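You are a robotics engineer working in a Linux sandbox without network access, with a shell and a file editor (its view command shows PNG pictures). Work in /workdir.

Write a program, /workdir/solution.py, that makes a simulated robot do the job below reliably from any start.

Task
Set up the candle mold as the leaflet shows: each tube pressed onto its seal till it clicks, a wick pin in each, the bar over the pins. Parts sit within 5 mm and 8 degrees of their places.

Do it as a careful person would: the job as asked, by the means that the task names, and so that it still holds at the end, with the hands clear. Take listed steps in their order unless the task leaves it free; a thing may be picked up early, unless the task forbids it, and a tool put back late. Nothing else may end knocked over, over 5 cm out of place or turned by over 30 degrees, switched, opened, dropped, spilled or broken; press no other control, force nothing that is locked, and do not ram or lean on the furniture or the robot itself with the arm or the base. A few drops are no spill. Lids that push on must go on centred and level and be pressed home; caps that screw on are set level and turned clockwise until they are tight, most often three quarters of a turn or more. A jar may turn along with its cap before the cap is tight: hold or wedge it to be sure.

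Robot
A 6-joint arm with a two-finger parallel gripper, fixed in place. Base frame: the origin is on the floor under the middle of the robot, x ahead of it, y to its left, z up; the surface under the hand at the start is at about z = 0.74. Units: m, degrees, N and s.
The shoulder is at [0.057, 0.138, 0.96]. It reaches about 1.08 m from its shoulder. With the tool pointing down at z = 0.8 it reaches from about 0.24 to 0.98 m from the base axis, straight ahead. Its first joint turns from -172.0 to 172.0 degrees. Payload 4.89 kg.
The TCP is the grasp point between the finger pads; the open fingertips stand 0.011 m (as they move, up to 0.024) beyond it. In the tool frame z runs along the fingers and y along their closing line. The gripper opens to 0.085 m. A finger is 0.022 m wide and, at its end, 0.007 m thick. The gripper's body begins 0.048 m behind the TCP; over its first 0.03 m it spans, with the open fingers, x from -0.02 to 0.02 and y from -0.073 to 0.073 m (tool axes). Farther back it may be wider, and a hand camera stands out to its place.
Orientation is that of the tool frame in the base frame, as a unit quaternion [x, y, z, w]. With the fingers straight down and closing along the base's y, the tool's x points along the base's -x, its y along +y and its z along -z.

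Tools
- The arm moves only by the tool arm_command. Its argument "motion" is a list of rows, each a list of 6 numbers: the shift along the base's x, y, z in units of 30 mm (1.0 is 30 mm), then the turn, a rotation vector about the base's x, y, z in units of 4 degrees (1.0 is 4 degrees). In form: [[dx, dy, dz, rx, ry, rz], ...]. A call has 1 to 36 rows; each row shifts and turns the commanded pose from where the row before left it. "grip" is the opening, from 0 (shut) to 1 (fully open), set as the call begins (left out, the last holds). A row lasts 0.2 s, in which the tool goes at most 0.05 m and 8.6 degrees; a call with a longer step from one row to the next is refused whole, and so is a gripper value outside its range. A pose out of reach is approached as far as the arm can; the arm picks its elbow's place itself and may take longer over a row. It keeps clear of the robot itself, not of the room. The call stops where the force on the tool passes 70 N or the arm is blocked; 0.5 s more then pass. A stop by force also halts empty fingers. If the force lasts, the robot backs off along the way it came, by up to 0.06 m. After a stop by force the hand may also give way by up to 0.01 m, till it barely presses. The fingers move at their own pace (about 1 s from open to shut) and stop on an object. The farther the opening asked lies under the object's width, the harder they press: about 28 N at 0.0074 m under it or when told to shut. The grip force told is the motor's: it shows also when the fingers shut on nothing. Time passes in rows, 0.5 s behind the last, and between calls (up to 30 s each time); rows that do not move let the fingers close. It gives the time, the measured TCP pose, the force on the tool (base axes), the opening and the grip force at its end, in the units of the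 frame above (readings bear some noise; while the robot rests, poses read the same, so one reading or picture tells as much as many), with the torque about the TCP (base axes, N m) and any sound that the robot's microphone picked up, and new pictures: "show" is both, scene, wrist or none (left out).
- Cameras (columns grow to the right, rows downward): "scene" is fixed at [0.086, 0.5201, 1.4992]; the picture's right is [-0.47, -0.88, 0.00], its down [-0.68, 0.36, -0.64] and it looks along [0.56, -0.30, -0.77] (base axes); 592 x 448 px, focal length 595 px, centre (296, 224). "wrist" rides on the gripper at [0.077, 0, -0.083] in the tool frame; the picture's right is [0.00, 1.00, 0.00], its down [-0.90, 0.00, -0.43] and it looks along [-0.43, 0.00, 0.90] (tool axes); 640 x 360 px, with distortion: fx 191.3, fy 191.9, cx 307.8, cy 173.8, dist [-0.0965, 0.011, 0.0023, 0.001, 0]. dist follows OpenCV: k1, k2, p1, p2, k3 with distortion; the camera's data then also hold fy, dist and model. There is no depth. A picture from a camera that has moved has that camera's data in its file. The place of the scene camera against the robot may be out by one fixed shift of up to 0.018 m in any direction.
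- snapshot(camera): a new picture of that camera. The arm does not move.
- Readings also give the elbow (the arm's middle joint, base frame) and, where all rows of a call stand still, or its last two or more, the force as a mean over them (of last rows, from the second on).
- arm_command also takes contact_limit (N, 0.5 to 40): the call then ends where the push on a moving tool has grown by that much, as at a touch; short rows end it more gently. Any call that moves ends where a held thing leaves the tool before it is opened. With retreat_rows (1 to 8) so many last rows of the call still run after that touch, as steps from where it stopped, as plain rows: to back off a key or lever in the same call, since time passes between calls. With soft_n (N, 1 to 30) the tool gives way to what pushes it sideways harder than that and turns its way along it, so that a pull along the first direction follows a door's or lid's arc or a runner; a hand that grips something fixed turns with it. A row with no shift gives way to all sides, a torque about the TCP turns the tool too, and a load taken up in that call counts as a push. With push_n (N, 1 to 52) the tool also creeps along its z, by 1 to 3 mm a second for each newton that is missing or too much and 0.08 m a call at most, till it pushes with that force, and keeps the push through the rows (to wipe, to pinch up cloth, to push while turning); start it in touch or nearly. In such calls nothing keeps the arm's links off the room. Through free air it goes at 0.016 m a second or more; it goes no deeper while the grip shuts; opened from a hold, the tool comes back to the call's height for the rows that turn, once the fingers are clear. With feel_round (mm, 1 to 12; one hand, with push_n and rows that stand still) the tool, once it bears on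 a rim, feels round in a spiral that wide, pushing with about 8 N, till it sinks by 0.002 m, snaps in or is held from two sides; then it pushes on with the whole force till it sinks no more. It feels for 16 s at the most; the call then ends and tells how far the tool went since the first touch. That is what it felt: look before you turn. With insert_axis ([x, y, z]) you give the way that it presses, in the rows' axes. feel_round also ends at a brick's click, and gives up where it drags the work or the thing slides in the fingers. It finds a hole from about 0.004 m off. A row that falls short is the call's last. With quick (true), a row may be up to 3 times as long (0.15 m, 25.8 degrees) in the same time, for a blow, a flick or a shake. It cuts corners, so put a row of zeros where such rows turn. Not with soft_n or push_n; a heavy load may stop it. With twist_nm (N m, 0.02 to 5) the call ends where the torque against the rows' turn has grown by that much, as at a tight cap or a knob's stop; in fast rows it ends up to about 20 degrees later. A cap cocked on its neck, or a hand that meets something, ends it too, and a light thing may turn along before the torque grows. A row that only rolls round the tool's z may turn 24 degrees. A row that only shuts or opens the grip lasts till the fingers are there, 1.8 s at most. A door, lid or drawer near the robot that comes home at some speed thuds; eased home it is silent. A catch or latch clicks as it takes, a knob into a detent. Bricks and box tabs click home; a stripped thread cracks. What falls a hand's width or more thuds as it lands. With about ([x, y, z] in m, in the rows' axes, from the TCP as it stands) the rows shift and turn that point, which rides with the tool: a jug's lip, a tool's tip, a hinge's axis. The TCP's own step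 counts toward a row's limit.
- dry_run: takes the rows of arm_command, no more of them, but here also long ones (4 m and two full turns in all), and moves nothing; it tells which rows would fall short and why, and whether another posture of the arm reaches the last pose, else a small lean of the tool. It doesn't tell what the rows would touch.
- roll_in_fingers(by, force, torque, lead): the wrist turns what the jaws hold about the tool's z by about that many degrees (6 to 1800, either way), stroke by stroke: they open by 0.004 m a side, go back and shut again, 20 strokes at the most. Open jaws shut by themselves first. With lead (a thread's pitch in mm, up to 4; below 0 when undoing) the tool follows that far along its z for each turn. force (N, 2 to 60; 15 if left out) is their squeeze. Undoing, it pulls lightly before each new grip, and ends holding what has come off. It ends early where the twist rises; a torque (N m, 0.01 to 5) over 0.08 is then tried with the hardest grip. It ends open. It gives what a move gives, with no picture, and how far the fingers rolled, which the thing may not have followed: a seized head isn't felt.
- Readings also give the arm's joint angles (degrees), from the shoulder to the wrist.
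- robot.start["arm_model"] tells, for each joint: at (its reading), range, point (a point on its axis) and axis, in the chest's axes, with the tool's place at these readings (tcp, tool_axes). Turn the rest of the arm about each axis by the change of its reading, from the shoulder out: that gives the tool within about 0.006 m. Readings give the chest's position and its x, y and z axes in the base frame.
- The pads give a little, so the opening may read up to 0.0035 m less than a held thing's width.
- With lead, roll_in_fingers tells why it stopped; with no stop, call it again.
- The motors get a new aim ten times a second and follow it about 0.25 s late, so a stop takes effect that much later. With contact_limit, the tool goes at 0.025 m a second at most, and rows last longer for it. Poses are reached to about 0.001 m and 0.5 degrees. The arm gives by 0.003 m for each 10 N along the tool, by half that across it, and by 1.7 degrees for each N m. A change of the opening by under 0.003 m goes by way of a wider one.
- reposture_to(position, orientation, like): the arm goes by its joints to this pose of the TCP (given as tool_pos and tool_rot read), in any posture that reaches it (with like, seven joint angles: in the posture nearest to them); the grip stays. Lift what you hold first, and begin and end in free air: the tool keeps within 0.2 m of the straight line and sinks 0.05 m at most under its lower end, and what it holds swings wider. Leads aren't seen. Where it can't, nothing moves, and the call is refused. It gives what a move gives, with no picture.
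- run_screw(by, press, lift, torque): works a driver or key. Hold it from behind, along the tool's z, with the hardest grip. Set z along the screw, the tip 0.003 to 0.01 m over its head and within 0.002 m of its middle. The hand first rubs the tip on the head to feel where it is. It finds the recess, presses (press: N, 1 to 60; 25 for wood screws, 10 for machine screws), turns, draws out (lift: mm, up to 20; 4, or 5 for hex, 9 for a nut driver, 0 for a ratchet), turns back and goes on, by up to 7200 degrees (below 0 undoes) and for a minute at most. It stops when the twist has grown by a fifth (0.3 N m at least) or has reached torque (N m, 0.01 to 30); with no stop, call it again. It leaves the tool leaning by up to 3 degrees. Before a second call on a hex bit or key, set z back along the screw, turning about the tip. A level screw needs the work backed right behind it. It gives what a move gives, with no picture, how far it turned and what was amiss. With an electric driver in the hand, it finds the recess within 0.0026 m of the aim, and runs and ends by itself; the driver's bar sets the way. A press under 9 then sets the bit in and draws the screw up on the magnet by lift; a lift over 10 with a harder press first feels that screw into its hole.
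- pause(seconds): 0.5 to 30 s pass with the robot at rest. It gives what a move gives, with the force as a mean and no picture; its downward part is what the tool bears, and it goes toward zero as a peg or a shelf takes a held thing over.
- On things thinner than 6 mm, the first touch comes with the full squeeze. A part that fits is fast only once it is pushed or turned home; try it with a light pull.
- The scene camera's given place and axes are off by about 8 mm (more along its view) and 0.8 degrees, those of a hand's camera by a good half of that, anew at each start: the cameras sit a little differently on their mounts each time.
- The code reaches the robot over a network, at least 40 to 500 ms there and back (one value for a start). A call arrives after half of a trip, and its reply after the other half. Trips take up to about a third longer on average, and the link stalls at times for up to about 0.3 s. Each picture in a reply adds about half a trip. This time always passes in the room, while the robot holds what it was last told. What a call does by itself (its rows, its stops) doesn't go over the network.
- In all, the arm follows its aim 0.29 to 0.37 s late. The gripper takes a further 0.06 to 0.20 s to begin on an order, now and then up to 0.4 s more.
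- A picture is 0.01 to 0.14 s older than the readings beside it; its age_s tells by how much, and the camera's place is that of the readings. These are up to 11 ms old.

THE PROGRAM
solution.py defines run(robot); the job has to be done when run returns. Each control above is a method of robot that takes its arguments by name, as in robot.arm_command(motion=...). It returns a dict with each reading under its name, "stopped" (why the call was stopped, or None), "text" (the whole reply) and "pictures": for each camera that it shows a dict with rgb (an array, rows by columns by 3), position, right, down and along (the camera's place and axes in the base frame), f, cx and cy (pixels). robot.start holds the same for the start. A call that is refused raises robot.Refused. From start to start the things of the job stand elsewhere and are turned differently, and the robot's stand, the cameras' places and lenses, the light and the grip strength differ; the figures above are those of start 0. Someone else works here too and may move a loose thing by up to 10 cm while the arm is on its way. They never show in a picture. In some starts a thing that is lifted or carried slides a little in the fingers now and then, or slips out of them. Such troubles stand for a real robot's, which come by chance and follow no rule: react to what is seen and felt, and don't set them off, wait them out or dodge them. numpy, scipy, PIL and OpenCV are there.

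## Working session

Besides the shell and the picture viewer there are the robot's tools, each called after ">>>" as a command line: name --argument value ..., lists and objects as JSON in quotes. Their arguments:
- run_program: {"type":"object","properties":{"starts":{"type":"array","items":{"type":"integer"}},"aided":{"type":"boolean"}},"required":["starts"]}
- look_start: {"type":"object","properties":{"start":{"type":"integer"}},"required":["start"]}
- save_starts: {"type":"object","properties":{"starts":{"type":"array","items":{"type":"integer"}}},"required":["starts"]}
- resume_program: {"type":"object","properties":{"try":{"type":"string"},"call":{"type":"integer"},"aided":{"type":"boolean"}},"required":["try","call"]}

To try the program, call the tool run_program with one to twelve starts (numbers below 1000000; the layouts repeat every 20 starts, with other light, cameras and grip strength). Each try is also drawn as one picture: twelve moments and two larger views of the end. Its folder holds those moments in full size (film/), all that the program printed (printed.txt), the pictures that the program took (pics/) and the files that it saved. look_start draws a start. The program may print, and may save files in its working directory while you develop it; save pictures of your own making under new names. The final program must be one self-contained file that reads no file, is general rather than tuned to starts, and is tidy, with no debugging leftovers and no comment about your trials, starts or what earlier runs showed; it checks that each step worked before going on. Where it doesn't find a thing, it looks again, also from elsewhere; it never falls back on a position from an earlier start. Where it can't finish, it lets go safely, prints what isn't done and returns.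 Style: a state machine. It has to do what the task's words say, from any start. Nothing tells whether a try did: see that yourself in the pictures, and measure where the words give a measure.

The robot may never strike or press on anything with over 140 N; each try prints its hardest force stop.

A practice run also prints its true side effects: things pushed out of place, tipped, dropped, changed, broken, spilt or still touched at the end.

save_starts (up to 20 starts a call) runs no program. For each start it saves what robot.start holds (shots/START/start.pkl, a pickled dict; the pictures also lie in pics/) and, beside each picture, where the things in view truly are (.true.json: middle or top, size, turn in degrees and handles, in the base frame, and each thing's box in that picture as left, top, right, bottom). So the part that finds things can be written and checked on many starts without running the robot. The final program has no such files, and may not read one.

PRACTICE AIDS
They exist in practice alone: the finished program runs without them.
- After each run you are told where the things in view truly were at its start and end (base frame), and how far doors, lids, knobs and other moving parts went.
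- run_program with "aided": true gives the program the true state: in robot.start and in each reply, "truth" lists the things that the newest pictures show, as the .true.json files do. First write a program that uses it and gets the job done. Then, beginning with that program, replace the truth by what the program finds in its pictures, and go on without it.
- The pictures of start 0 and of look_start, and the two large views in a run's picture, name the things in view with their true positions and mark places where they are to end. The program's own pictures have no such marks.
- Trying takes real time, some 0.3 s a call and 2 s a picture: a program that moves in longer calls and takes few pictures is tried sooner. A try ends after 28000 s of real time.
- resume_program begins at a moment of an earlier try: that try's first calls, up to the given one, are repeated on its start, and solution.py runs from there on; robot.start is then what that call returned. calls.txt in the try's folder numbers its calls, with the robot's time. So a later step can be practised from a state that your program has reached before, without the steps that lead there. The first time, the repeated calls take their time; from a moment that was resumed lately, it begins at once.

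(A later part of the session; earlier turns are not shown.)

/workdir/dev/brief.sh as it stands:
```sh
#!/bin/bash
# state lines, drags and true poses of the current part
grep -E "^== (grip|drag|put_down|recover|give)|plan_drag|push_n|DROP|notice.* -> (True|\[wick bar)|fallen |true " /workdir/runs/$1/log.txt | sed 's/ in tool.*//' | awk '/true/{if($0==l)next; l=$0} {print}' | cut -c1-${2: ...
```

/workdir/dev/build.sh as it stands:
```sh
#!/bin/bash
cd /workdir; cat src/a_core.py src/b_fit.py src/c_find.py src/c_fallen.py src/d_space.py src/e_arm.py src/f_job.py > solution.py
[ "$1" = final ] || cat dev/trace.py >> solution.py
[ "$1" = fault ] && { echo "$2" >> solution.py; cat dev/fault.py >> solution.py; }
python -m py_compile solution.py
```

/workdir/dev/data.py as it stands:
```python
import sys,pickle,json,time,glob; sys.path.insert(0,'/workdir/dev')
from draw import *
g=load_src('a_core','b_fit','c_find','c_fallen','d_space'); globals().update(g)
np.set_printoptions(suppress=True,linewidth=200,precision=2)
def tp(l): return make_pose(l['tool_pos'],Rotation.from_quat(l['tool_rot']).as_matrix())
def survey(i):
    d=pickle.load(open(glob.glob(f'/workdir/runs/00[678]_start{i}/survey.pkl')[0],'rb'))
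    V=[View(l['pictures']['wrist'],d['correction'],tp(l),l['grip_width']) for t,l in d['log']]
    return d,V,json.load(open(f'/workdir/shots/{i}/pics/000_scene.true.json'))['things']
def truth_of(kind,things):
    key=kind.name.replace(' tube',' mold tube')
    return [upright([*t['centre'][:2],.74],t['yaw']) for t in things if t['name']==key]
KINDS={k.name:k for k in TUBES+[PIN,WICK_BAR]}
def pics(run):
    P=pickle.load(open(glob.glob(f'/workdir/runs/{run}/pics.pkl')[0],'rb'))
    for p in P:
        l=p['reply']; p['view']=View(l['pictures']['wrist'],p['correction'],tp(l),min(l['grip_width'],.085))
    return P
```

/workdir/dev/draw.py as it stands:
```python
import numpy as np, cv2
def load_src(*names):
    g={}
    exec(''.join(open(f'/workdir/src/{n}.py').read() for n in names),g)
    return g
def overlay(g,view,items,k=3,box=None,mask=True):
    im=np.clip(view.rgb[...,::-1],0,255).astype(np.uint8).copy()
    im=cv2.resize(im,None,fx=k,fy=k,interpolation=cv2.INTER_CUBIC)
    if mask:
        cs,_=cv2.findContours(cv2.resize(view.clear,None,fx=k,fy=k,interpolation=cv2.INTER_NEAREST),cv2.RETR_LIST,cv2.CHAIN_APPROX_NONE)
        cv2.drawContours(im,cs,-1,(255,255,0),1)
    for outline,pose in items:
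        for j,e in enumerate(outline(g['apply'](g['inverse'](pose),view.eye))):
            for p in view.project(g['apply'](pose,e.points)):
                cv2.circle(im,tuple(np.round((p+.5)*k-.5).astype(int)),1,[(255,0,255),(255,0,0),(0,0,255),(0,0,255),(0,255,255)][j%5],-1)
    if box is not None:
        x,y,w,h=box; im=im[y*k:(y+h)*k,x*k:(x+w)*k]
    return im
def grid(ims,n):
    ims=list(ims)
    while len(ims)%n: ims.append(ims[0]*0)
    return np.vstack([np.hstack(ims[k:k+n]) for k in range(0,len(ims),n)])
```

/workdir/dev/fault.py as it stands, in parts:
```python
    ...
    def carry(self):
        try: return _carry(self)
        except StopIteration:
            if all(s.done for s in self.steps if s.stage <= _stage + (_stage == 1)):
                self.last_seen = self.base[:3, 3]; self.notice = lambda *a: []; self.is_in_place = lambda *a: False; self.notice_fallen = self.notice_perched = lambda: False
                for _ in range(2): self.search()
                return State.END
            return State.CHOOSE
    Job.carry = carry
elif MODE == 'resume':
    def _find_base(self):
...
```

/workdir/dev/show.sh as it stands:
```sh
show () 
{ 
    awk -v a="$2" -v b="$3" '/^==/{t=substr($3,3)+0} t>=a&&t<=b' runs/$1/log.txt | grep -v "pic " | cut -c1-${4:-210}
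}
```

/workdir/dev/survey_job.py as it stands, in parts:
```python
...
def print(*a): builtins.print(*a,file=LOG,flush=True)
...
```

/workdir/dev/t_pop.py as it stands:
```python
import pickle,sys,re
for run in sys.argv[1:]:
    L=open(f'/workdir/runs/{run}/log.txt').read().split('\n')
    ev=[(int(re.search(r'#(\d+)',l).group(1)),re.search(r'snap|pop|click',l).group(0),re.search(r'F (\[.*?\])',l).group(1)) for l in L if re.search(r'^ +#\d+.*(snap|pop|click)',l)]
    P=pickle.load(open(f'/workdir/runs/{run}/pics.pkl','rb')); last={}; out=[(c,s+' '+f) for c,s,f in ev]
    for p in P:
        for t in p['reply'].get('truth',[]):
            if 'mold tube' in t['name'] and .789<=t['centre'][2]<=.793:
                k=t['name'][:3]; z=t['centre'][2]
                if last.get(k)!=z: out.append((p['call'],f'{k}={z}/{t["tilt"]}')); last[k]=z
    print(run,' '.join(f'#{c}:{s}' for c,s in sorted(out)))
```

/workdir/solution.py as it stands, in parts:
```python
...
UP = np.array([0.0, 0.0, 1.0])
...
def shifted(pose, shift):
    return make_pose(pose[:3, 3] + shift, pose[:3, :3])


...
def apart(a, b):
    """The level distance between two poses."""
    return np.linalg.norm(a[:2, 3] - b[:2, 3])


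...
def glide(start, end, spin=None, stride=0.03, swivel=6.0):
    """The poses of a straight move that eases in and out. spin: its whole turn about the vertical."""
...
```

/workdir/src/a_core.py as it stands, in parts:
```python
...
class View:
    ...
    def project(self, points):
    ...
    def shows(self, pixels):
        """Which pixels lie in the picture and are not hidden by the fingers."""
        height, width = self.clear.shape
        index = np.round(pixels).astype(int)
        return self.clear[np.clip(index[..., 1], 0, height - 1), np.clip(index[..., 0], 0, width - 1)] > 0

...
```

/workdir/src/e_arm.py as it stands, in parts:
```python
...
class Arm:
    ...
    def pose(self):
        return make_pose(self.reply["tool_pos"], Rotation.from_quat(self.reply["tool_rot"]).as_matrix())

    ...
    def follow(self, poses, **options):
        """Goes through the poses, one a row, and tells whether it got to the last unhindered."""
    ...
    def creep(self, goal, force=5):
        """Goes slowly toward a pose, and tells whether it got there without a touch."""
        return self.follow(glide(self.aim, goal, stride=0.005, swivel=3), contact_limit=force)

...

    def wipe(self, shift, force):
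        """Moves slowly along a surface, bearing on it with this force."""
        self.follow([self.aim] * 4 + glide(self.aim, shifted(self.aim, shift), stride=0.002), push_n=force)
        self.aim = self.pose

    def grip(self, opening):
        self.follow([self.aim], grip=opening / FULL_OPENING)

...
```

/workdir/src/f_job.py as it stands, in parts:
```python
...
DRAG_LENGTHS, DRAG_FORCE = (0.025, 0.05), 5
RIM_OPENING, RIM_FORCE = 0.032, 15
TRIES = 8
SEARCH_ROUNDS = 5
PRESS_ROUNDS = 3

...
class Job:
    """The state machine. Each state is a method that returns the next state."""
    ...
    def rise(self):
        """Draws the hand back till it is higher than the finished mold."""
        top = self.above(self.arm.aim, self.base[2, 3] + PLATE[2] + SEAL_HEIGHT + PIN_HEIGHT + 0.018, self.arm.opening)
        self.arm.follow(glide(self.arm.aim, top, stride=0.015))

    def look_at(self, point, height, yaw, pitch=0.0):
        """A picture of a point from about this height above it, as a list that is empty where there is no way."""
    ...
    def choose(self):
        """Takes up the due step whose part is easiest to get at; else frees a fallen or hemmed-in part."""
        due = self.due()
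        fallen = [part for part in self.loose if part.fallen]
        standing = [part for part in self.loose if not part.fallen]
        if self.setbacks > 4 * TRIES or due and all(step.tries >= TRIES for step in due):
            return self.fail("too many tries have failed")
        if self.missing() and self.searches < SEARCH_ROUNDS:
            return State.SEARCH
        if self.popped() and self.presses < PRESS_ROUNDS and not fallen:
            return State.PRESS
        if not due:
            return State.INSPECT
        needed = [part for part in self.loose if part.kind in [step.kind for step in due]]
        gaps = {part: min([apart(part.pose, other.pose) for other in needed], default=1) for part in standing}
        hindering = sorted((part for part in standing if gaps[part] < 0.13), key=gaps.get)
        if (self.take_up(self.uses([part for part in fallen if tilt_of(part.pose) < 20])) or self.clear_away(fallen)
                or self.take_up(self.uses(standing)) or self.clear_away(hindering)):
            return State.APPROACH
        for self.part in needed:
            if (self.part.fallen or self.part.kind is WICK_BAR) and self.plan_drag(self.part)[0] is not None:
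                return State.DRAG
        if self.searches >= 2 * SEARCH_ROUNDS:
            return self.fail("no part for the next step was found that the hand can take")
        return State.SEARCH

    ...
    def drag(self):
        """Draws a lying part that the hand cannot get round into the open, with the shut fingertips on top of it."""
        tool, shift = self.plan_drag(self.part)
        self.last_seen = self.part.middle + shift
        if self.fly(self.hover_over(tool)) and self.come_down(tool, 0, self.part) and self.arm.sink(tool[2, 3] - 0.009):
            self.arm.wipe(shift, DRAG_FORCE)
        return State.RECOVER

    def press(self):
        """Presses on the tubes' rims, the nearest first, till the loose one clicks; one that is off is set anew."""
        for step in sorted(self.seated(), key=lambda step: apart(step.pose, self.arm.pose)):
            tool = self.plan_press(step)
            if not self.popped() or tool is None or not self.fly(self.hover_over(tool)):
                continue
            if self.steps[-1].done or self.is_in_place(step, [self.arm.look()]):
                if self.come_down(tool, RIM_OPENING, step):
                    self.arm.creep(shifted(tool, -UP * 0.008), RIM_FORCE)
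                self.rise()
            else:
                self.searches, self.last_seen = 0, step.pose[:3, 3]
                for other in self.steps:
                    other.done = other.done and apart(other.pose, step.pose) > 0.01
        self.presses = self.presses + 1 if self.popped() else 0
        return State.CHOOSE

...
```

>>> resume_program --try "020_start42" --call 196 --aided true

```text
start 42: the program ran to its end; ended at 672 s after 197 calls; force stops 0; side effects: none; picture: runs/028_start42/film.png
truly, at the start (base frame, m): wick pin middle [0.581, 0.586, 0.792], turned 169.0 degrees; wick pin middle [0.765, 0.389, 0.792], turned -22.0 degrees; wick pin middle [0.73, 0.436, 0.792], turned -33.0 degrees; wick bar middle [0.725, 0.227, 0.747], turned 162.0 degrees; round mold tube middle [0.475, 0.275, 0.777], turned 157.0 degrees; square mold tube middle [0.555, 0.193, 0.777], turned -137.0 degrees; six-sided mold tube middle [0.371, 0.489, 0.777], turned 32.0 degrees
truly, at the end (base frame, m): wick pin middle [0.573, 0.459, 0.812], turned 155.0 degrees; wick pin middle [0.625, 0.406, 0.812], turned -25.0 degrees; wick pin middle [0.678, 0.354, 0.812], turned -34.0 degrees; wick bar middle [0.725, 0.227, 0.747], turned 162.0 degrees; round mold tube middle [0.573, 0.46, 0.79], turned 173.0 degrees; square mold tube middle [0.626, 0.407, 0.79], turned -135.0 degrees; six-sided mold tube middle [0.679, 0.354, 0.79], turned 15.0 degrees; candle mold leaflet middle [0.812, 0.589, 0.873], turned -43.0 degrees
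push12 3>3(0,10) 3>3(1,11) 3>3(2,14) 3>3(3,11) 3>3(1,12) 3>3(1,13) 3>2(3,12) 2>3(1,12) 3>3(2,11)
push12soft 3>3(0,12) 3>3(1,13) 3>3(1,13) 3>3(1,12) 3>3(1,12) 3>3(2,11) 3>3(1,11) 3>3(1,11) 3>3(1,12)
push7 3>3(1,9) 3>3(2,6) 3>3(2,7) 3>3(1,8) 3>3(3,7) 3>3(2,6) 3>2(1,5) 2>3(1,7) 3>3(2,6)
slow12 3>3(1,0) 3>3(1,10) 3>3(1,-0) 3>3(1,2) 3>3(4,11) 3>3(1,2) 3>3(2,10) 3>3(1,1) 3>3(1,2)
```

```bash
cd /workdir; python - <<'E'
p='src/e_arm.py'; s=open(p).read()
a=s.index("    def wipe("); b=s.index("    def grip(")
s=s[:a]+'''    def bear(self, force, shift=np.zeros(3), **options):
        """Bears with this force on what lies just ahead of the fingertips, then moves slowly along it."""
        self.follow([self.aim] * 8 + glide(self.aim, shifted(self.aim, shift), stride=0.002), push_n=force, **options)
        self.aim = self.pose

'''+s[b:]
open(p,'w').write(s)
p='src/f_job.py'; s=open(p).read()
s=s.replace("self.arm.wipe(shift, DRAG_FORCE)","self.arm.bear(DRAG_FORCE, shift)")
s=s.replace("self.arm.creep(shifted(tool, -UP * 0.008), RIM_FORCE)","self.arm.bear(RIM_FORCE, soft_n=2)")
s=s.replace("RIM_OPENING, RIM_FORCE = 0.032, 15","RIM_OPENING, RIM_FORCE = 0.032, 12")
s=s.replace("key=lambda step: apart(step.pose, self.arm.pose)):","key=lambda step: np.linalg.norm(step.pose[:3, 3] - self.last_seen)):")
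s=s.replace("PRESS_ROUNDS = 3","PRESS_ROUNDS = 4")
open(p,'w').write(s)
E
dev/build.sh fault "MODE='resume'; DONE=6; PLACES=[(0.02,.046,.03,16,-10,0,0)]"; cat >> solution.py <<'E'
_rel = Job.release
def release(self):
    r = _rel(self); self.arm.sounds.append('pop'); return r
Job.release = release; PRESS_ROUNDS = 2
E
```

```text
(no output)
```

>>> resume_program --try "020_start42" --call 196 --aided true

```text
start 42: the program ran to its end; ended at 552 s after 94 calls; force stops 0; side effects: none; picture: runs/029_start42/film.png
truly, at the start (base frame, m): wick pin middle [0.581, 0.586, 0.792], turned 169.0 degrees; wick pin middle [0.765, 0.389, 0.792], turned -22.0 degrees; wick pin middle [0.73, 0.436, 0.792], turned -33.0 degrees; wick bar middle [0.725, 0.227, 0.747], turned 162.0 degrees; round mold tube middle [0.475, 0.275, 0.777], turned 157.0 degrees; square mold tube middle [0.555, 0.193, 0.777], turned -137.0 degrees; six-sided mold tube middle [0.371, 0.489, 0.777], turned 32.0 degrees
truly, at the end (base frame, m): wick pin middle [0.573, 0.459, 0.812], turned 155.0 degrees; wick pin middle [0.625, 0.406, 0.812], turned -25.0 degrees; wick pin middle [0.678, 0.354, 0.812], turned -34.0 degrees; wick bar middle [0.626, 0.406, 0.834], turned -45.0 degrees; round mold tube middle [0.573, 0.46, 0.79], turned 173.0 degrees; square mold tube middle [0.626, 0.407, 0.79], turned -135.0 degrees; six-sided mold tube middle [0.679, 0.354, 0.79], turned 14.0 degrees; candle mold leaflet middle [0.812, 0.589, 0.873], turned -43.0 degrees
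Not done: a tube has popped off its seal and was not heard to click again.
```

```bash
cd /workdir; python dev/flow.py 029; python dev/t_pop.py 029_start42; dev/brief.sh 029_start42 | head -30; grep -E "push_n|plan_press|all_round" runs/029_start42/log.txt | cut -c1-160
```

```text
029_42  | 362 bar touch:carry DROP REC s | 429 bar PRE PRE SLIP SLIP END2
029_start42 #2:rou=0.79/0 #2:six=0.79/0 #2:squ=0.79/0
   notice -> [wick bar [724.3 226.7 738.9] y-18.2 t0.0]
   notice -> [wick bar [724.4 226.7 738.9] y-18.3 t0.0]
== grip t=362.7 cpu=28 the bar over the pins 
       true [0.725, 0.227, 0.747] 162.0 0
       true [0.725, 0.226, 0.747] 162.0 0
       true [0.725, 0.225, 0.758] 162.0 0
   DROP placed
== recover t=400.9 cpu=28 the bar over the pins 
       true [0.683, 0.443, 0.747] -51.0 180
   notice -> [wick bar [682.1 442.7 738.9] y129.5 t0.0]
   notice -> [wick bar [682.2 442.7 738.9] y129.5 t0.0]
== grip t=429.2 cpu=37 the bar over the pins 
       true [0.682, 0.443, 0.747] -50.0 180
       true [0.682, 0.444, 0.759] -50.0 180
       true [0.625, 0.406, 0.901] -45.0 180
       true [0.625, 0.406, 0.887] -45.0 180
       true [0.625, 0.406, 0.834] -45.0 180
     #58 9 {'push_n': 12, 'soft_n': 2} [572.7 459.8 850.1] err [  0.3   0.7 -11.3] F [-1.1, -1.1, 12.7] g 0.0324  
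     #65 9 {'push_n': 12, 'soft_n': 2} [625.2 406.  849.9] err [ -0.2  -0.1 -11.5] F [-0.3, -1.0, 11.4] g 0.0323  
     #71 9 {'push_n': 12, 'soft_n': 2} [678.2 352.9 850.1] err [ -0.2  -0.1 -11.3] F [0.6, -0.5, 11.8] g 0.0323  
     #78 9 {'push_n': 12, 'soft_n': 2} [572.8 459.7 850. ] err [  0.4   0.6 -11.4] F [-0.2, -0.3, 12.9] g 0.0331  
     #84 9 {'push_n': 12, 'soft_n': 2} [625.3 405.8 850. ] err [ -0.1  -0.3 -11.4] F [-3.8, -2.0, 17.3] g 0.0338  
     #89 9 {'push_n': 12, 'soft_n': 2} [679.6 353.8 849.5] err [  1.2   0.8 -11.9] F [1.5, 3.0, 9.8] g 0.0365  
       true [0.626, 0.406, 0.834] -45.0 180
   plan_press -> [572.4 459.1 849.4] y-45.0 t180.0
     #58 9 {'push_n': 12, 'soft_n': 2} [572.7 459.8 850.1] err [  0.3   0.7 -11.3] F [-1.1, -1.1, 12.7] g 0.0324  
   plan_press -> [625.4 406.1 849.4] y-45.0 t180.0
     #65 9 {'push_n': 12, 'soft_n': 2} [625.2 406.  849.9] err [ -0.2  -0.1 -11.5] F [-0.3, -1.0, 11.4] g 0.0323  
   plan_press -> [678.4 353.  849.4] y-45.0 t180.0
     #71 9 {'push_n': 12, 'soft_n': 2} [678.2 352.9 850.1] err [ -0.2  -0.1 -11.3] F [0.6, -0.5, 11.8] g 0.0323  
   plan_press -> [572.4 459.1 849.4] y-45.0 t180.0
     #78 9 {'push_n': 12, 'soft_n': 2} [572.8 459.7 850. ] err [  0.4   0.6 -11.4] F [-0.2, -0.3, 12.9] g 0.0331  
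   plan_press -> [625.4 406.1 849.4] y-45.0 t180.0
     #84 9 {'push_n': 12, 'soft_n': 2} [625.3 405.8 850. ] err [ -0.1  -0.3 -11.4] F [-3.8, -2.0, 17.3] g 0.0338  
   plan_press -> [678.4 353.  849.4] y-45.0 t180.0
     #89 9 {'push_n': 12, 'soft_n': 2} [679.6 353.8 849.5] err [  1.2   0.8 -11.9] F [1.5, 3.0, 9.8] g 0.0365  
```

```bash
cd /workdir; grep -A40 "#78 9" runs/029_start42/log.txt | grep -vE "pic |true" | cut -c1-190 | head -22
```

```text
     #78 9 {'push_n': 12, 'soft_n': 2} [572.8 459.7 850. ] err [  0.4   0.6 -11.4] F [-0.2, -0.3, 12.9] g 0.0331  
     #79 6 {} [572.5 459.3 900. ] err [-0.3 -0.4 -6. ] F [-0.5, -0.7, -0.2] g 0.0324  
   plan_press -> [625.4 406.1 849.4] y-45.0 t180.0
     #80 6 {'grip': 1.0} [625.4 405.4 872.3] err [-0.  -0.7 -5.1] F [0.5, 1.0, -0.1] g 0.0852  
     #81 1 {'grip': 0.3764705882352941} [625.3 405.4 872.3] err [-0.1 -0.7 -5.1] F [-0.5, 0.7, -0.7] g 0.0326  
     #82 4 {} [624.5 405.3 855.8] err [-0.9 -0.8 -5.6] F [0.3, -0.2, -0.7] g 0.0326  
     #84 9 {'push_n': 12, 'soft_n': 2} [625.3 405.8 850. ] err [ -0.1  -0.3 -11.4] F [-3.8, -2.0, 17.3] g 0.0338  
     #85 6 {} [625.2 405.7 850.6] err [ -0.1  -0.1 -55.4] F [0.3, -0.2, -0.2] g 0.0324  stopped in row 3: the held thing left the tool; the commanded pose is now the measured one
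   plan_press -> [678.4 353.  849.4] y-45.0 t180.0
     #86 9 {'grip': 1.0} [679.6 352.6 877.3] err [ 1.2 -0.4 -0.1] F [0.1, 0.3, -0.2] g 0.0852  
     #87 1 {'grip': 0.3764705882352941} [679.6 352.7 877.3] err [ 1.2 -0.3 -0.1] F [0.2, 0.1, -0.2] g 0.0325  
     #88 4 {} [678.8 353.4 861.3] err [ 0.4  0.4 -0.1] F [0.5, -0.7, 0.3] g 0.0325  
     #89 9 {'push_n': 12, 'soft_n': 2} [679.6 353.8 849.5] err [  1.2   0.8 -11.9] F [1.5, 3.0, 9.8] g 0.0365  
     #90 6 {} [678.8 353.3 850.5] err [ -1.1  -0.8 -55. ] F [0.4, 0.2, -0.1] g 0.0313  stopped in row 3: the held thing left the tool; the commanded pose is now the measured one
== choose t=537.4 cpu=39 the bar over the pins 
== inspect t=537.4 cpu=39 the bar over the pins CLICKS 2
     #91 36 {'grip': 1.0} [650.2 400.2 993.3] err [-1.2  1.3  0.4] F [-0.1, -0.2, 0.2] g 0.0853  
     #93 17 {'grip': 1.0} [635.9 432.7 993.2] err [-1.1  2.2  0.3] F [-0.4, 0.0, -0.7] g 0.0853  
   in place [572.4 459.1 758.9] y-45.0 t0.0 seen [100.] found [100.] [0. 0.]
   is_in_place -> True
   in place [625.  404.9 758.9] y-45.0 t0.0 seen [100.] found [100.] [-0.4 -1.1]
   is_in_place -> True
```

```bash
cd /workdir; python - <<'E'
p='src/f_job.py'; s=open(p).read()
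s=s.replace('''        self.arm.follow(glide(self.arm.aim, top, stride=0.015))

    def look_at''','''        for _ in range(2):
            if self.arm.follow(glide(self.arm.aim, top, stride=0.015)):
                break

    def look_at''')
open(p,'w').write(s)
E
dev/build.sh fault "MODE='resume'; DONE=6; PLACES=[(0.0,-.070,.016,17),(0.03,-.085,.016,-32),(0.0,.068,.016,15)]"
```

```text
(no output)
```

>>> resume_program --try "020_start42" --call 196 --aided true

```text
start 42: the program ran to its end; ended at 719 s after 143 calls; force stops 0; side effects: none; picture: runs/030_start42/film.png
truly, at the start (base frame, m): wick pin middle [0.581, 0.586, 0.792], turned 169.0 degrees; wick pin middle [0.765, 0.389, 0.792], turned -22.0 degrees; wick pin middle [0.73, 0.436, 0.792], turned -33.0 degrees; wick bar middle [0.725, 0.227, 0.747], turned 162.0 degrees; round mold tube middle [0.475, 0.275, 0.777], turned 157.0 degrees; square mold tube middle [0.555, 0.193, 0.777], turned -137.0 degrees; six-sided mold tube middle [0.371, 0.489, 0.777], turned 32.0 degrees
truly, at the end (base frame, m): wick pin middle [0.573, 0.459, 0.812], turned 155.0 degrees; wick pin middle [0.625, 0.406, 0.812], turned -25.0 degrees; wick pin middle [0.678, 0.354, 0.812], turned -34.0 degrees; wick bar middle [0.625, 0.405, 0.834], turned -45.0 degrees; round mold tube middle [0.573, 0.46, 0.79], turned 173.0 degrees; square mold tube middle [0.626, 0.407, 0.79], turned -135.0 degrees; six-sided mold tube middle [0.679, 0.354, 0.79], turned 14.0 degrees; candle mold leaflet middle [0.812, 0.589, 0.873], turned -43.0 degrees
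```

```bash
cd /workdir; python dev/flow.py 030; python dev/t_pop.py 030_start42; dev/brief.sh 030_start42 | grep -A4 DROP; grep -E "all_round" runs/030_start42/log.txt | cut -c1-160
```

```text
030_42  | 365 bar touch:carry pop DROP REC s PRE | 446 bar DROP REC s s F | 608 bar DROP REC s | 668 bar slid-6 END3
030_start42 #2:rou=0.79/0 #2:six=0.79/0 #2:squ=0.79/0 #16:pop [0.1, 0.0, 0.6] #23:squ=0.791/0 #32:snap [0.6, 0.3, 0.9] #35:squ=0.79/0
   DROP placed
== recover t=406.5 cpu=30 the bar over the pins 
       true [0.566, 0.348, 0.747] -47.0 0
   notice -> [wick bar [565.9 347.3 738.9] y133.2 t0.0]
     #32 9 {'push_n': 12, 'soft_n': 2} [624.9 407.2 844.4] err [ -0.5   1.1 -17. ] F [0.6, 0.3, 0.9] g 0.0336 snap 
--
   DROP placed
== recover t=486.9 cpu=41 the bar over the pins 
       true [0.589, 0.326, 0.754] -75.0 7
   fallen [588.7 325.8 746.2] y-75.0 t5.6 seen [94. 93.] found [ 96. 100.] [80. 91.]
   fallen [588.6 325.9 746.2] y-75.0 t4.9 seen [100. 100.] found [ 94. 100.] [87. 94.]
--
   DROP placed
== recover t=640.7 cpu=71 the bar over the pins 
       true [0.673, 0.457, 0.754] -31.0 11
   notice -> [wick bar [676.  459.  738.9] y-32.3 t0.0]
   notice -> [wick bar [673.5 456.8 738.9] y-31.0 t0.0]
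   measure_all_round -> True
```

```bash
cd /workdir; awk '/^==/{p=($2=="press")} p' runs/030_start42/log.txt | grep -vE "pic |true" | cut -c1-260 | head -12; python - <<'E'
import pickle,sys
sys.path.insert(0,'/workdir/dev')
E
ls runs/030_start42/film; sed -n 29,35p runs/030_start42/calls.txt
```

```text
== press t=422.2 cpu=35 the bar over the pins CLICKS 2
   plan_press -> [625.4 406.1 849.4] y-45.0 t180.0
     #28 19 {'grip': 1.0} [625.2 407.3 876.8] err [-0.2  1.2 -0.6] F [-0.1, 0.5, 0.7] g 0.0848  
   in place [625.4 406.7 750.9] y-45.2 t0.0 seen [100. 100. 100.] found [ 97.  98. 100.] [-0.   0.6]
   is_in_place -> True
     #30 1 {'grip': 0.3764705882352941} [625.3 407.3 876.8] err [-0.1  1.2 -0.6] F [-0.5, -0.8, -0.1] g 0.0324  
     #31 4 {} [625.5 407.  861.1] err [ 0.1  0.9 -0.3] F [0.4, -0.1, 0.1] g 0.0324  
     #32 9 {'push_n': 12, 'soft_n': 2} [624.9 407.2 844.4] err [ -0.5   1.1 -17. ] F [0.6, 0.3, 0.9] g 0.0336 snap 
     #33 7 {} [625.1 408.4 904. ] err [ 0.2  1.2 -0.4] F [0.5, -0.1, -0.3] g 0.0325  
   plan_press -> [572.4 459.1 849.4] y-45.0 t180.0
   plan_press -> [678.4 353.  849.4] y-45.0 t180.0
00_334s.png
01_364s.png
02_405s.png
03_432s.png
04_455s.png
05_480s.png
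06_541s.png
07_572s.png
08_603s.png
09_635s.png
10_709s.png
11_719s.png
29 76.8 s arm_command
30 77.8 s arm_command
31 79.7 s arm_command
32 80.6 s arm_command
33 82.4 s arm_command
34 83.3 s arm_command
35 88.2 s arm_command
```

```bash
cd /workdir; python - <<'E'
p='src/f_job.py'; s=open(p).read()
s=s.replace("self.arm.bear(RIM_FORCE, soft_n=2)","self.arm.bear(RIM_FORCES[self.presses], soft_n=2)")
s=s.replace("RIM_OPENING, RIM_FORCE = 0.032, 12","RIM_OPENING, RIM_FORCES = 0.030, (8, 10, 12, 16)")
s=s.replace("PRESS_ROUNDS = 4\n","")
s=s.replace("self.presses < PRESS_ROUNDS","self.presses < len(RIM_FORCES)")
open(p,'w').write(s)
E
dev/build.sh fault "MODE='some'; CUT=3; MAXDROPS=2; PDROP={0:.25,1:.45,2:.7}; SPREAD={0:(.02,.05),1:(.008,.025),2:(.004,.03)}"
```

```text
(no output)
```

>>> run_program --starts '[60,61,62,63,64,65,66,67]' --aided true

```text
start 60: the program ran to its end; ended at 1544 s after 472 calls; force stops 0; side effects: none; picture: runs/031_start60/film.png
truly, at the start (base frame, m): wick pin middle [0.684, 0.401, 0.792], turned -78.0 degrees; wick pin middle [0.802, 0.098, 0.792], turned 58.0 degrees; wick pin middle [0.641, 0.45, 0.792], turned -137.0 degrees; wick bar middle [0.559, 0.265, 0.747], turned -44.0 degrees; round mold tube middle [0.45, 0.465, 0.777], turned -126.0 degrees; square mold tube middle [0.601, 0.114, 0.777], turned 68.0 degrees; six-sided mold tube middle [0.412, 0.346, 0.777], turned -121.0 degrees
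truly, at the end (base frame, m): wick pin middle [0.573, 0.389, 0.812], turned -78.0 degrees; wick pin middle [0.625, 0.336, 0.812], turned 71.0 degrees; wick pin middle [0.657, 0.439, 0.749], turned 91.0 degrees; wick bar middle [0.559, 0.264, 0.747], turned -44.0 degrees; round mold tube middle [0.573, 0.389, 0.79], turned -142.0 degrees; square mold tube middle [0.626, 0.336, 0.79], turned 45.0 degrees; six-sided mold tube middle [0.679, 0.283, 0.79], turned 14.0 degrees; candle mold leaflet middle [0.747, 0.543, 0.873], turned -44.0 degrees
Stopped: no part for the next step was found that the hand can take.
Not done: a wick pin in the six-sided tube; the bar over the pins

start 61: the program ran to its end; ended at 571 s after 252 calls; force stops 0; side effects: none; picture: runs/031_start61/film.png
truly, at the start (base frame, m): wick pin middle [0.73, 0.095, 0.792], turned 59.0 degrees; wick pin middle [0.562, 0.175, 0.792], turned 159.0 degrees; wick pin middle [0.676, 0.184, 0.792], turned -119.0 degrees; wick bar middle [0.49, 0.238, 0.747], turned -140.0 degrees; round mold tube middle [0.52, 0.57, 0.777], turned 60.0 degrees; square mold tube middle [0.662, 0.436, 0.777], turned -110.0 degrees; six-sided mold tube middle [0.425, 0.298, 0.777], turned -166.0 degrees; candle mold leaflet middle [0.748, 0.557, 0.873], turned -46.0 degrees; corrugated card middle [0.185, 0.649, 0.756], turned -45.0 degrees; daisy blotter middle [0.249, 0.713, 0.755], turned -45.0 degrees; sheet rest middle [0.249, 0.713, 0.747], turned -45.0 degrees
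truly, at the end (base frame, m): wick pin middle [0.537, 0.423, 0.812], turned 89.0 degrees; wick pin middle [0.59, 0.371, 0.812], turned 177.0 degrees; wick pin middle [0.643, 0.318, 0.812], turned -104.0 degrees; wick bar middle [0.59, 0.371, 0.834], turned -45.0 degrees; round mold tube middle [0.537, 0.424, 0.79], turned 45.0 degrees; square mold tube middle [0.59, 0.371, 0.79], turned -135.0 degrees; six-sided mold tube middle [0.643, 0.318, 0.79], turned -166.0 degrees; candle mold leaflet middle [0.748, 0.557, 0.873], turned -46.0 degrees

start 62: the program ran to its end; ended at 461 s after 250 calls; force stops 0; side effects: none; picture: runs/031_start62/film.png
truly, at the start (base frame, m): wick pin middle [0.581, 0.586, 0.792], turned 169.0 degrees; wick pin middle [0.765, 0.389, 0.792], turned -22.0 degrees; wick pin middle [0.73, 0.436, 0.792], turned -33.0 degrees; wick bar middle [0.725, 0.227, 0.747], turned 162.0 degrees; round mold tube middle [0.475, 0.275, 0.777], turned 157.0 degrees; square mold tube middle [0.555, 0.193, 0.777], turned -137.0 degrees; six-sided mold tube middle [0.371, 0.489, 0.777], turned 32.0 degrees
truly, at the end (base frame, m): wick pin middle [0.573, 0.459, 0.812], turned 155.0 degrees; wick pin middle [0.626, 0.406, 0.812], turned -25.0 degrees; wick pin middle [0.679, 0.353, 0.812], turned -35.0 degrees; wick bar middle [0.626, 0.407, 0.834], turned 135.0 degrees; round mold tube middle [0.573, 0.46, 0.79], turned 172.0 degrees; square mold tube middle [0.626, 0.407, 0.79], turned -135.0 degrees; six-sided mold tube middle [0.679, 0.354, 0.79], turned 14.0 degrees; candle mold leaflet middle [0.812, 0.589, 0.873], turned -43.0 degrees

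start 63: the program ran to its end; ended at 635 s after 287 calls; force stops 0; side effects: none; picture: runs/031_start63/film.png
truly, at the start (base frame, m): wick pin middle [0.52, 0.731, 0.792], turned 59.0 degrees; wick pin middle [0.392, 0.56, 0.792], turned 104.0 degrees; wick pin middle [0.454, 0.652, 0.792], turned -158.0 degrees; wick bar middle [0.322, 0.46, 0.747], turned -88.0 degrees; round mold tube middle [0.033, 0.741, 0.777], turned -16.0 degrees; square mold tube middle [0.295, 0.779, 0.777], turned -4.0 degrees; six-sided mold tube middle [0.064, 0.644, 0.777], turned -172.0 degrees; corrugated card middle [-0.228, 0.59, 0.756], turned 0.0 degrees; daisy blotter middle [-0.228, 0.68, 0.755], turned 0.0 degrees; sheet rest middle [-0.228, 0.68, 0.747], turned 0.0 degrees
truly, at the end (base frame, m): wick pin middle [0.256, 0.68, 0.812], turned 71.0 degrees; wick pin middle [0.331, 0.68, 0.812], turned 116.0 degrees; wick pin middle [0.18, 0.681, 0.812], turned -157.0 degrees; wick bar middle [0.255, 0.68, 0.834], turned 0.0 degrees; round mold tube middle [0.18, 0.68, 0.79], turned -31.0 degrees; square mold tube middle [0.255, 0.68, 0.79], turned -1.0 degrees; six-sided mold tube middle [0.33, 0.68, 0.79], turned 180.0 degrees; candle mold leaflet middle [0.288, 0.933, 0.873], turned 5.0 degrees

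start 64: the program ran to its end; ended at 3130 s after 1082 calls; force stops 0; side effects: none; picture: runs/031_start64/film.png
truly, at the start (base frame, m): wick pin middle [0.57, 0.219, 0.792], turned -171.0 degrees; wick pin middle [0.958, 0.107, 0.792], turned 3.0 degrees; wick pin middle [0.953, 0.235, 0.792], turned 117.0 degrees; wick bar middle [0.81, 0.443, 0.747], turned -30.0 degrees; round mold tube middle [0.603, 0.598, 0.777], turned -52.0 degrees; square mold tube middle [0.691, 0.579, 0.777], turned -128.0 degrees; six-sided mold tube middle [0.599, 0.351, 0.777], turned -91.0 degrees
truly, at the end (base frame, m): wick pin middle [0.714, 0.388, 0.812], turned 175.0 degrees; wick pin middle [0.767, 0.336, 0.812], turned 20.0 degrees; wick pin middle [0.822, 0.283, 0.812], turned 111.0 degrees; wick bar middle [0.767, 0.335, 0.834], turned -45.0 degrees; round mold tube middle [0.714, 0.389, 0.79], turned -71.0 degrees; square mold tube middle [0.767, 0.336, 0.79], turned -135.0 degrees; six-sided mold tube middle [0.82, 0.283, 0.79], turned -105.0 degrees; candle mold leaflet middle [0.954, 0.523, 0.873], turned -45.0 degrees

start 65: the program ran to its end; ended at 1356 s after 465 calls; force stops 0; side effects: none; picture: runs/031_start65/film.png
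truly, at the start (base frame, m): wick pin middle [0.513, 0.151, 0.792], turned 90.0 degrees; wick pin middle [0.631, 0.049, 0.792], turned -134.0 degrees; wick pin middle [0.77, 0.341, 0.792], turned 172.0 degrees; wick bar middle [0.438, 0.281, 0.747], turned 106.0 degrees; round mold tube middle [0.326, 0.458, 0.777], turned 142.0 degrees; square mold tube middle [0.585, 0.207, 0.777], turned -131.0 degrees; six-sided mold tube middle [0.584, 0.5, 0.777], turned -5.0 degrees; corrugated card middle [0.22, 0.614, 0.756], turned -45.0 degrees; daisy blotter middle [0.284, 0.677, 0.755], turned -45.0 degrees; sheet rest middle [0.284, 0.677, 0.747], turned -45.0 degrees; wing nut middle [0.078, 0.735, 0.749], turned -25.0 degrees; corrugated card middle [0.348, 0.741, 0.756], turned -45.0 degrees; press bottom board middle [0.12, 0.841, 0.772], turned -45.0 degrees
truly, at the end (base frame, m): wick pin middle [0.573, 0.389, 0.812], turned 130.0 degrees; wick pin middle [0.626, 0.335, 0.812], turned -101.0 degrees; wick pin middle [0.679, 0.282, 0.812], turned 172.0 degrees; wick bar middle [0.625, 0.335, 0.834], turned 135.0 degrees; round mold tube middle [0.573, 0.389, 0.79], turned 127.0 degrees; square mold tube middle [0.626, 0.336, 0.79], turned 135.0 degrees; six-sided mold tube middle [0.679, 0.283, 0.79], turned -46.0 degrees; candle mold leaflet middle [0.811, 0.536, 0.873], turned -45.0 degrees

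start 66: the program ran to its end; ended at 676 s after 308 calls; force stops 0; side effects: none; picture: runs/031_start66/film.png
truly, at the start (base frame, m): wick pin middle [0.84, 0.125, 0.792], turned -114.0 degrees; wick pin middle [0.791, 0.297, 0.792], turned 13.0 degrees; wick pin middle [0.635, 0.478, 0.792], turned -71.0 degrees; wick bar middle [0.512, 0.185, 0.747], turned 153.0 degrees; round mold tube middle [0.404, 0.305, 0.777], turned 100.0 degrees; square mold tube middle [0.73, 0.386, 0.777], turned 67.0 degrees; six-sided mold tube middle [0.476, 0.486, 0.777], turned 168.0 degrees; corrugated card middle [0.221, 0.614, 0.756], turned -45.0 degrees; daisy blotter middle [0.284, 0.677, 0.755], turned -45.0 degrees; sheet rest middle [0.284, 0.677, 0.747], turned -45.0 degrees
truly, at the end (base frame, m): wick pin middle [0.68, 0.283, 0.812], turned -98.0 degrees; wick pin middle [0.626, 0.335, 0.812], turned 33.0 degrees; wick pin middle [0.574, 0.389, 0.812], turned -69.0 degrees; wick bar middle [0.627, 0.336, 0.834], turned 135.0 degrees; round mold tube middle [0.573, 0.389, 0.79], turned 100.0 degrees; square mold tube middle [0.626, 0.336, 0.79], turned 45.0 degrees; six-sided mold tube middle [0.679, 0.283, 0.79], turned 134.0 degrees; candle mold leaflet middle [0.855, 0.476, 0.873], turned -47.0 degrees

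start 67: the program ran to its end; ended at 673 s after 310 calls; force stops 0; side effects: none; picture: runs/031_start67/film.png
truly, at the start (base frame, m): wick pin middle [0.662, 0.191, 0.792], turned 49.0 degrees; wick pin middle [0.837, 0.087, 0.792], turned -146.0 degrees; wick pin middle [0.652, 0.111, 0.792], turned 32.0 degrees; wick bar middle [0.735, 0.352, 0.747], turned -36.0 degrees; round mold tube middle [0.569, 0.199, 0.777], turned -40.0 degrees; square mold tube middle [0.596, 0.547, 0.777], turned -27.0 degrees; six-sided mold tube middle [0.496, 0.477, 0.777], turned -160.0 degrees; corrugated card middle [0.327, 0.508, 0.756], turned -45.0 degrees; daisy blotter middle [0.39, 0.571, 0.755], turned -45.0 degrees; sheet rest middle [0.39, 0.571, 0.747], turned -45.0 degrees; corrugated card middle [0.454, 0.635, 0.756], turned -45.0 degrees; wing nut middle [0.184, 0.629, 0.749], turned -25.0 degrees
truly, at the end (base frame, m): wick pin middle [0.678, 0.282, 0.812], turned 69.0 degrees; wick pin middle [0.731, 0.229, 0.812], turned 175.0 degrees; wick pin middle [0.785, 0.177, 0.812], turned 26.0 degrees; wick bar middle [0.731, 0.23, 0.834], turned -45.0 degrees; round mold tube middle [0.679, 0.283, 0.79], turned -40.0 degrees; square mold tube middle [0.732, 0.23, 0.79], turned 45.0 degrees; six-sided mold tube middle [0.785, 0.177, 0.79], turned -165.0 degrees; candle mold leaflet middle [0.866, 0.446, 0.873], turned -42.0 degrees
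```

```bash
cd /workdir; python dev/flow.py 031
```

```text
031_60  | 71 round | 112 six-sided DROP REC s s F | 286 REST six- s s | 386 square | 434 six-sided | 474 pin>round DROP REC s s s s s | 754 pin>round s s s s s | 1066 pin>square s s s s s s s s s s GIV
031_61  | 72 round | 118 six-sided | 159 square | 207 pin>round | 258 pin>square | 308 pin>six-sided | 358 bar DROP REC s s F | 522 bar END3
031_62  | 70 round | 123 six-sided | 173 square | 212 pin>round | 266 pin>square | 313 pin>six-sided | 361 bar SLIP REC s | 407 bar END3
031_63  | 75 round | 129 six-sided | 179 square | 230 pin>round slid9 | 295 pin>square | 354 pin>six-sided | 407 bar DROP REC s s F | 579 bar END3
031_64  | 73 six-sided | 121 round | 167 square SLIP REC s s P | 278 square | 317 pin>round DROP REC s s F | 507 REST wick s s F | 664 REST wick s s F | 818 REST wick touch:grip REC s s F | 961 REST wick s s F | 1114 REST wick touch:grip REC s s F | 1250 REST wick SLIP REC s s F | 1384 REST wick s s | 1475 pin>round SLIP REC s | 1523 pin>round | 1581 pin>square DROP REC s s s F | 1758 pin>square DRA REC s s F DRA REC s s F DRA REC s s F DRA REC s s F DRA REC s s F DRA REC s s F | 2687 REST wick s s F | 2827 REST wick touch:grip REC s s F | 2948 REST wick s | 3006 pin>six-sided | 3066 bar END3
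031_65  | 79 round | 130 square DROP REC s s P | 254 square SLIP REC s s F | 440 REST squa s s F | 611 REST squa s s | 724 six-sided | 781 square | 830 pin>round DROP REC s s F | 1006 REST wick s s | 1113 pin>round | 1173 pin>square | 1230 pin>six-sided | 1286 bar END3
031_66  | 75 round | 125 six-sided | 176 square | 225 pin>round | 285 pin>square DROP REC s s F | 451 pin>square | 497 pin>six-sided | 547 bar DROP REC s | 605 bar END3
031_67  | 71 round | 110 six-sided SLIP REC s | 161 square slid4 | 208 six-sided | 259 pin>round | 311 pin>square SLIP REC s | 354 pin>square DROP REC s s | 454 pin>six-sided | 501 bar DROP REC s DRA REC s | 611 bar END3
```

```bash
cd /workdir; source dev/show.sh; show 031_start60 500 760 170 | grep -vE "^ +#|in place" | sed 's/ in tool.*//' | uniq | head -50; python - <<'E'
import sys; sys.path.insert(0,'/workdir/dev')
from data import *
P=pics('031_start60'); c=np.array([.657,.439,.749]); ims=[]
for i,p in enumerate(P):
    if 'search' in p['where'] and 520<p['reply']['clock']<760:
        v=p['view']; px=v.project(c)
        if v.shows(px) and len(ims)<12:
            x,y=np.clip(px-65,0,[510,230]).astype(int); ims.append(overlay(g,v,[],2,(x,y,130,130),mask=False))
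cv2.imwrite('/workdir/v/a.png',grid(ims,4))
print([t for t in P[-1]['reply']['truth'] if 'pin' in t['name'] or 'leaf' in t['name']])
E
```

```text
== recover t=500.9 cpu=91 a wick pin in the round tube 
== choose t=503.3 cpu=91 a wick pin in the round tube 
== search t=503.3 cpu=91 a wick pin in the round tube 
       true [0.684, 0.401, 0.792] -78.0 0
       true [0.802, 0.098, 0.792] 58.0 0
   notice -> [wick pin [683.  401.6 738.8] y-45.0 t0.0, wick pin [801.2  98.8 738.8] y-45.0 t0.0, wick bar [558.1 265.  738.8] y-43.9 t0.0]
== choose t=516.8 cpu=95 a wick pin in the round tube 
== search t=516.8 cpu=95 a wick pin in the round tube 
       true [0.684, 0.401, 0.792] -78.0 0
   notice -> [wick pin [683.  401.2 738.8] y-45.0 t0.0, wick pin [801.   99.1 738.8] y-45.0 t0.0, wick bar [558.4 265.  738.8] y-44.0 t0.0]
   is_in_place -> False
   notice_perched -> False
   fallen [608.1 427.3 755.3] y99.7 t99.1 seen [100.  97.] found [47. 98.] [34. 94.]
   fallen [801.   98.8 739.6] y-156.1 t3.2 seen [67. 47.] found [100.  79.] [81. 68.]
   notice_fallen -> False
== choose t=561.0 cpu=113 a wick pin in the round tube 
== search t=561.0 cpu=113 a wick pin in the round tube 
       true [0.802, 0.098, 0.792] 58.0 0
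       true [0.684, 0.401, 0.792] -78.0 0
       true [0.657, 0.439, 0.749] 91.0 98
   notice -> [wick pin [683.2 401.5 738.8] y-45.0 t0.0, wick pin [801.6  98.7 738.8] y-45.0 t0.0, wick bar [558.  265.  738.8] y-44.0 t0.0]
   is_in_place -> False
   notice_perched -> False
   fallen [608.2 427.4 755.2] y98.8 t99.4 seen [85. 82.] found [49. 98.] [36. 93.]
   notice_fallen -> False
== choose t=615.5 cpu=132 a wick pin in the round tube 
== search t=615.5 cpu=132 a wick pin in the round tube 
       true [0.657, 0.439, 0.749] 91.0 98
       true [0.684, 0.401, 0.792] -78.0 0
       true [0.802, 0.098, 0.792] 58.0 0
       true [0.684, 0.401, 0.792] -78.0 0
   notice -> [wick pin [682.8 401.6 738.8] y-45.0 t0.0, wick bar [558.1 264.9 738.8] y-43.9 t0.0]
   is_in_place -> False
   notice_perched -> False
   fallen [608.  427.4 755.1] y-69.7 t99.3 seen [83. 82.] found [43. 94.] [30. 88.]
   notice_fallen -> False
== choose t=659.1 cpu=153 a wick pin in the round tube 
== search t=659.1 cpu=153 a wick pin in the round tube 
       true [0.684, 0.401, 0.792] -78.0 0
       true [0.802, 0.098, 0.792] 58.0 0
       true [0.684, 0.401, 0.792] -78.0 0
   notice -> [wick pin [683.2 401.6 738.8] y-45.0 t0.0, wick pin [801.4  98.7 738.8] y-45.0 t0.0, wick bar [558.3 264.9 738.8] y-44.0 t0.0]
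   is_in_place -> False
   notice_perched -> False
   fallen [801.2  98.7 739.3] y-169.1 t0.5 seen [53. 40.] found [100.  83.] [87. 80.]
   notice_fallen -> False
== choose t=723.8 cpu=180 a wick pin in the round tube 
   plan -> [0.0090, [683.2 401.6 837.8] y-30.0 t180.0]
   plan -> [0.0212, [801.4  98.7 837.8] y-60.0 t180.0]
== approach t=723.8 cpu=180 a wick pin in the round tube 
[{'name': 'wick pin', 'centre': [0.573, 0.389, 0.812], 'size': [0.033, 0.033, 0.104], 'yaw': -78.0, 'tilt': 0, 'foot_top_z': [0.76, 0.864]}, {'name': 'wick pin', 'centre': [0.625, 0.336, 0.812], 'size': [0.033, 0.033, 0.104], 'yaw': 71.0, 'tilt': 0, 'foot_top_z': [0.76, 0.864]}, {'name': 'wick pin', 'centre': [0.657, 0.439, 0.749], 'size': [0.033, 0.033, 0.104], 'yaw': 91.0, 'tilt': 98, 'foot_top_z': [0.718, 0.779]}, {'name': 'candle mold leaflet', 'centre': [0.747, 0.543, 0.873], 'size': [0.42, 0.193, 0.265], 'yaw': -44.0, 'tilt': 0, 'foot_top_z': [0.74, 1.005]}]
```

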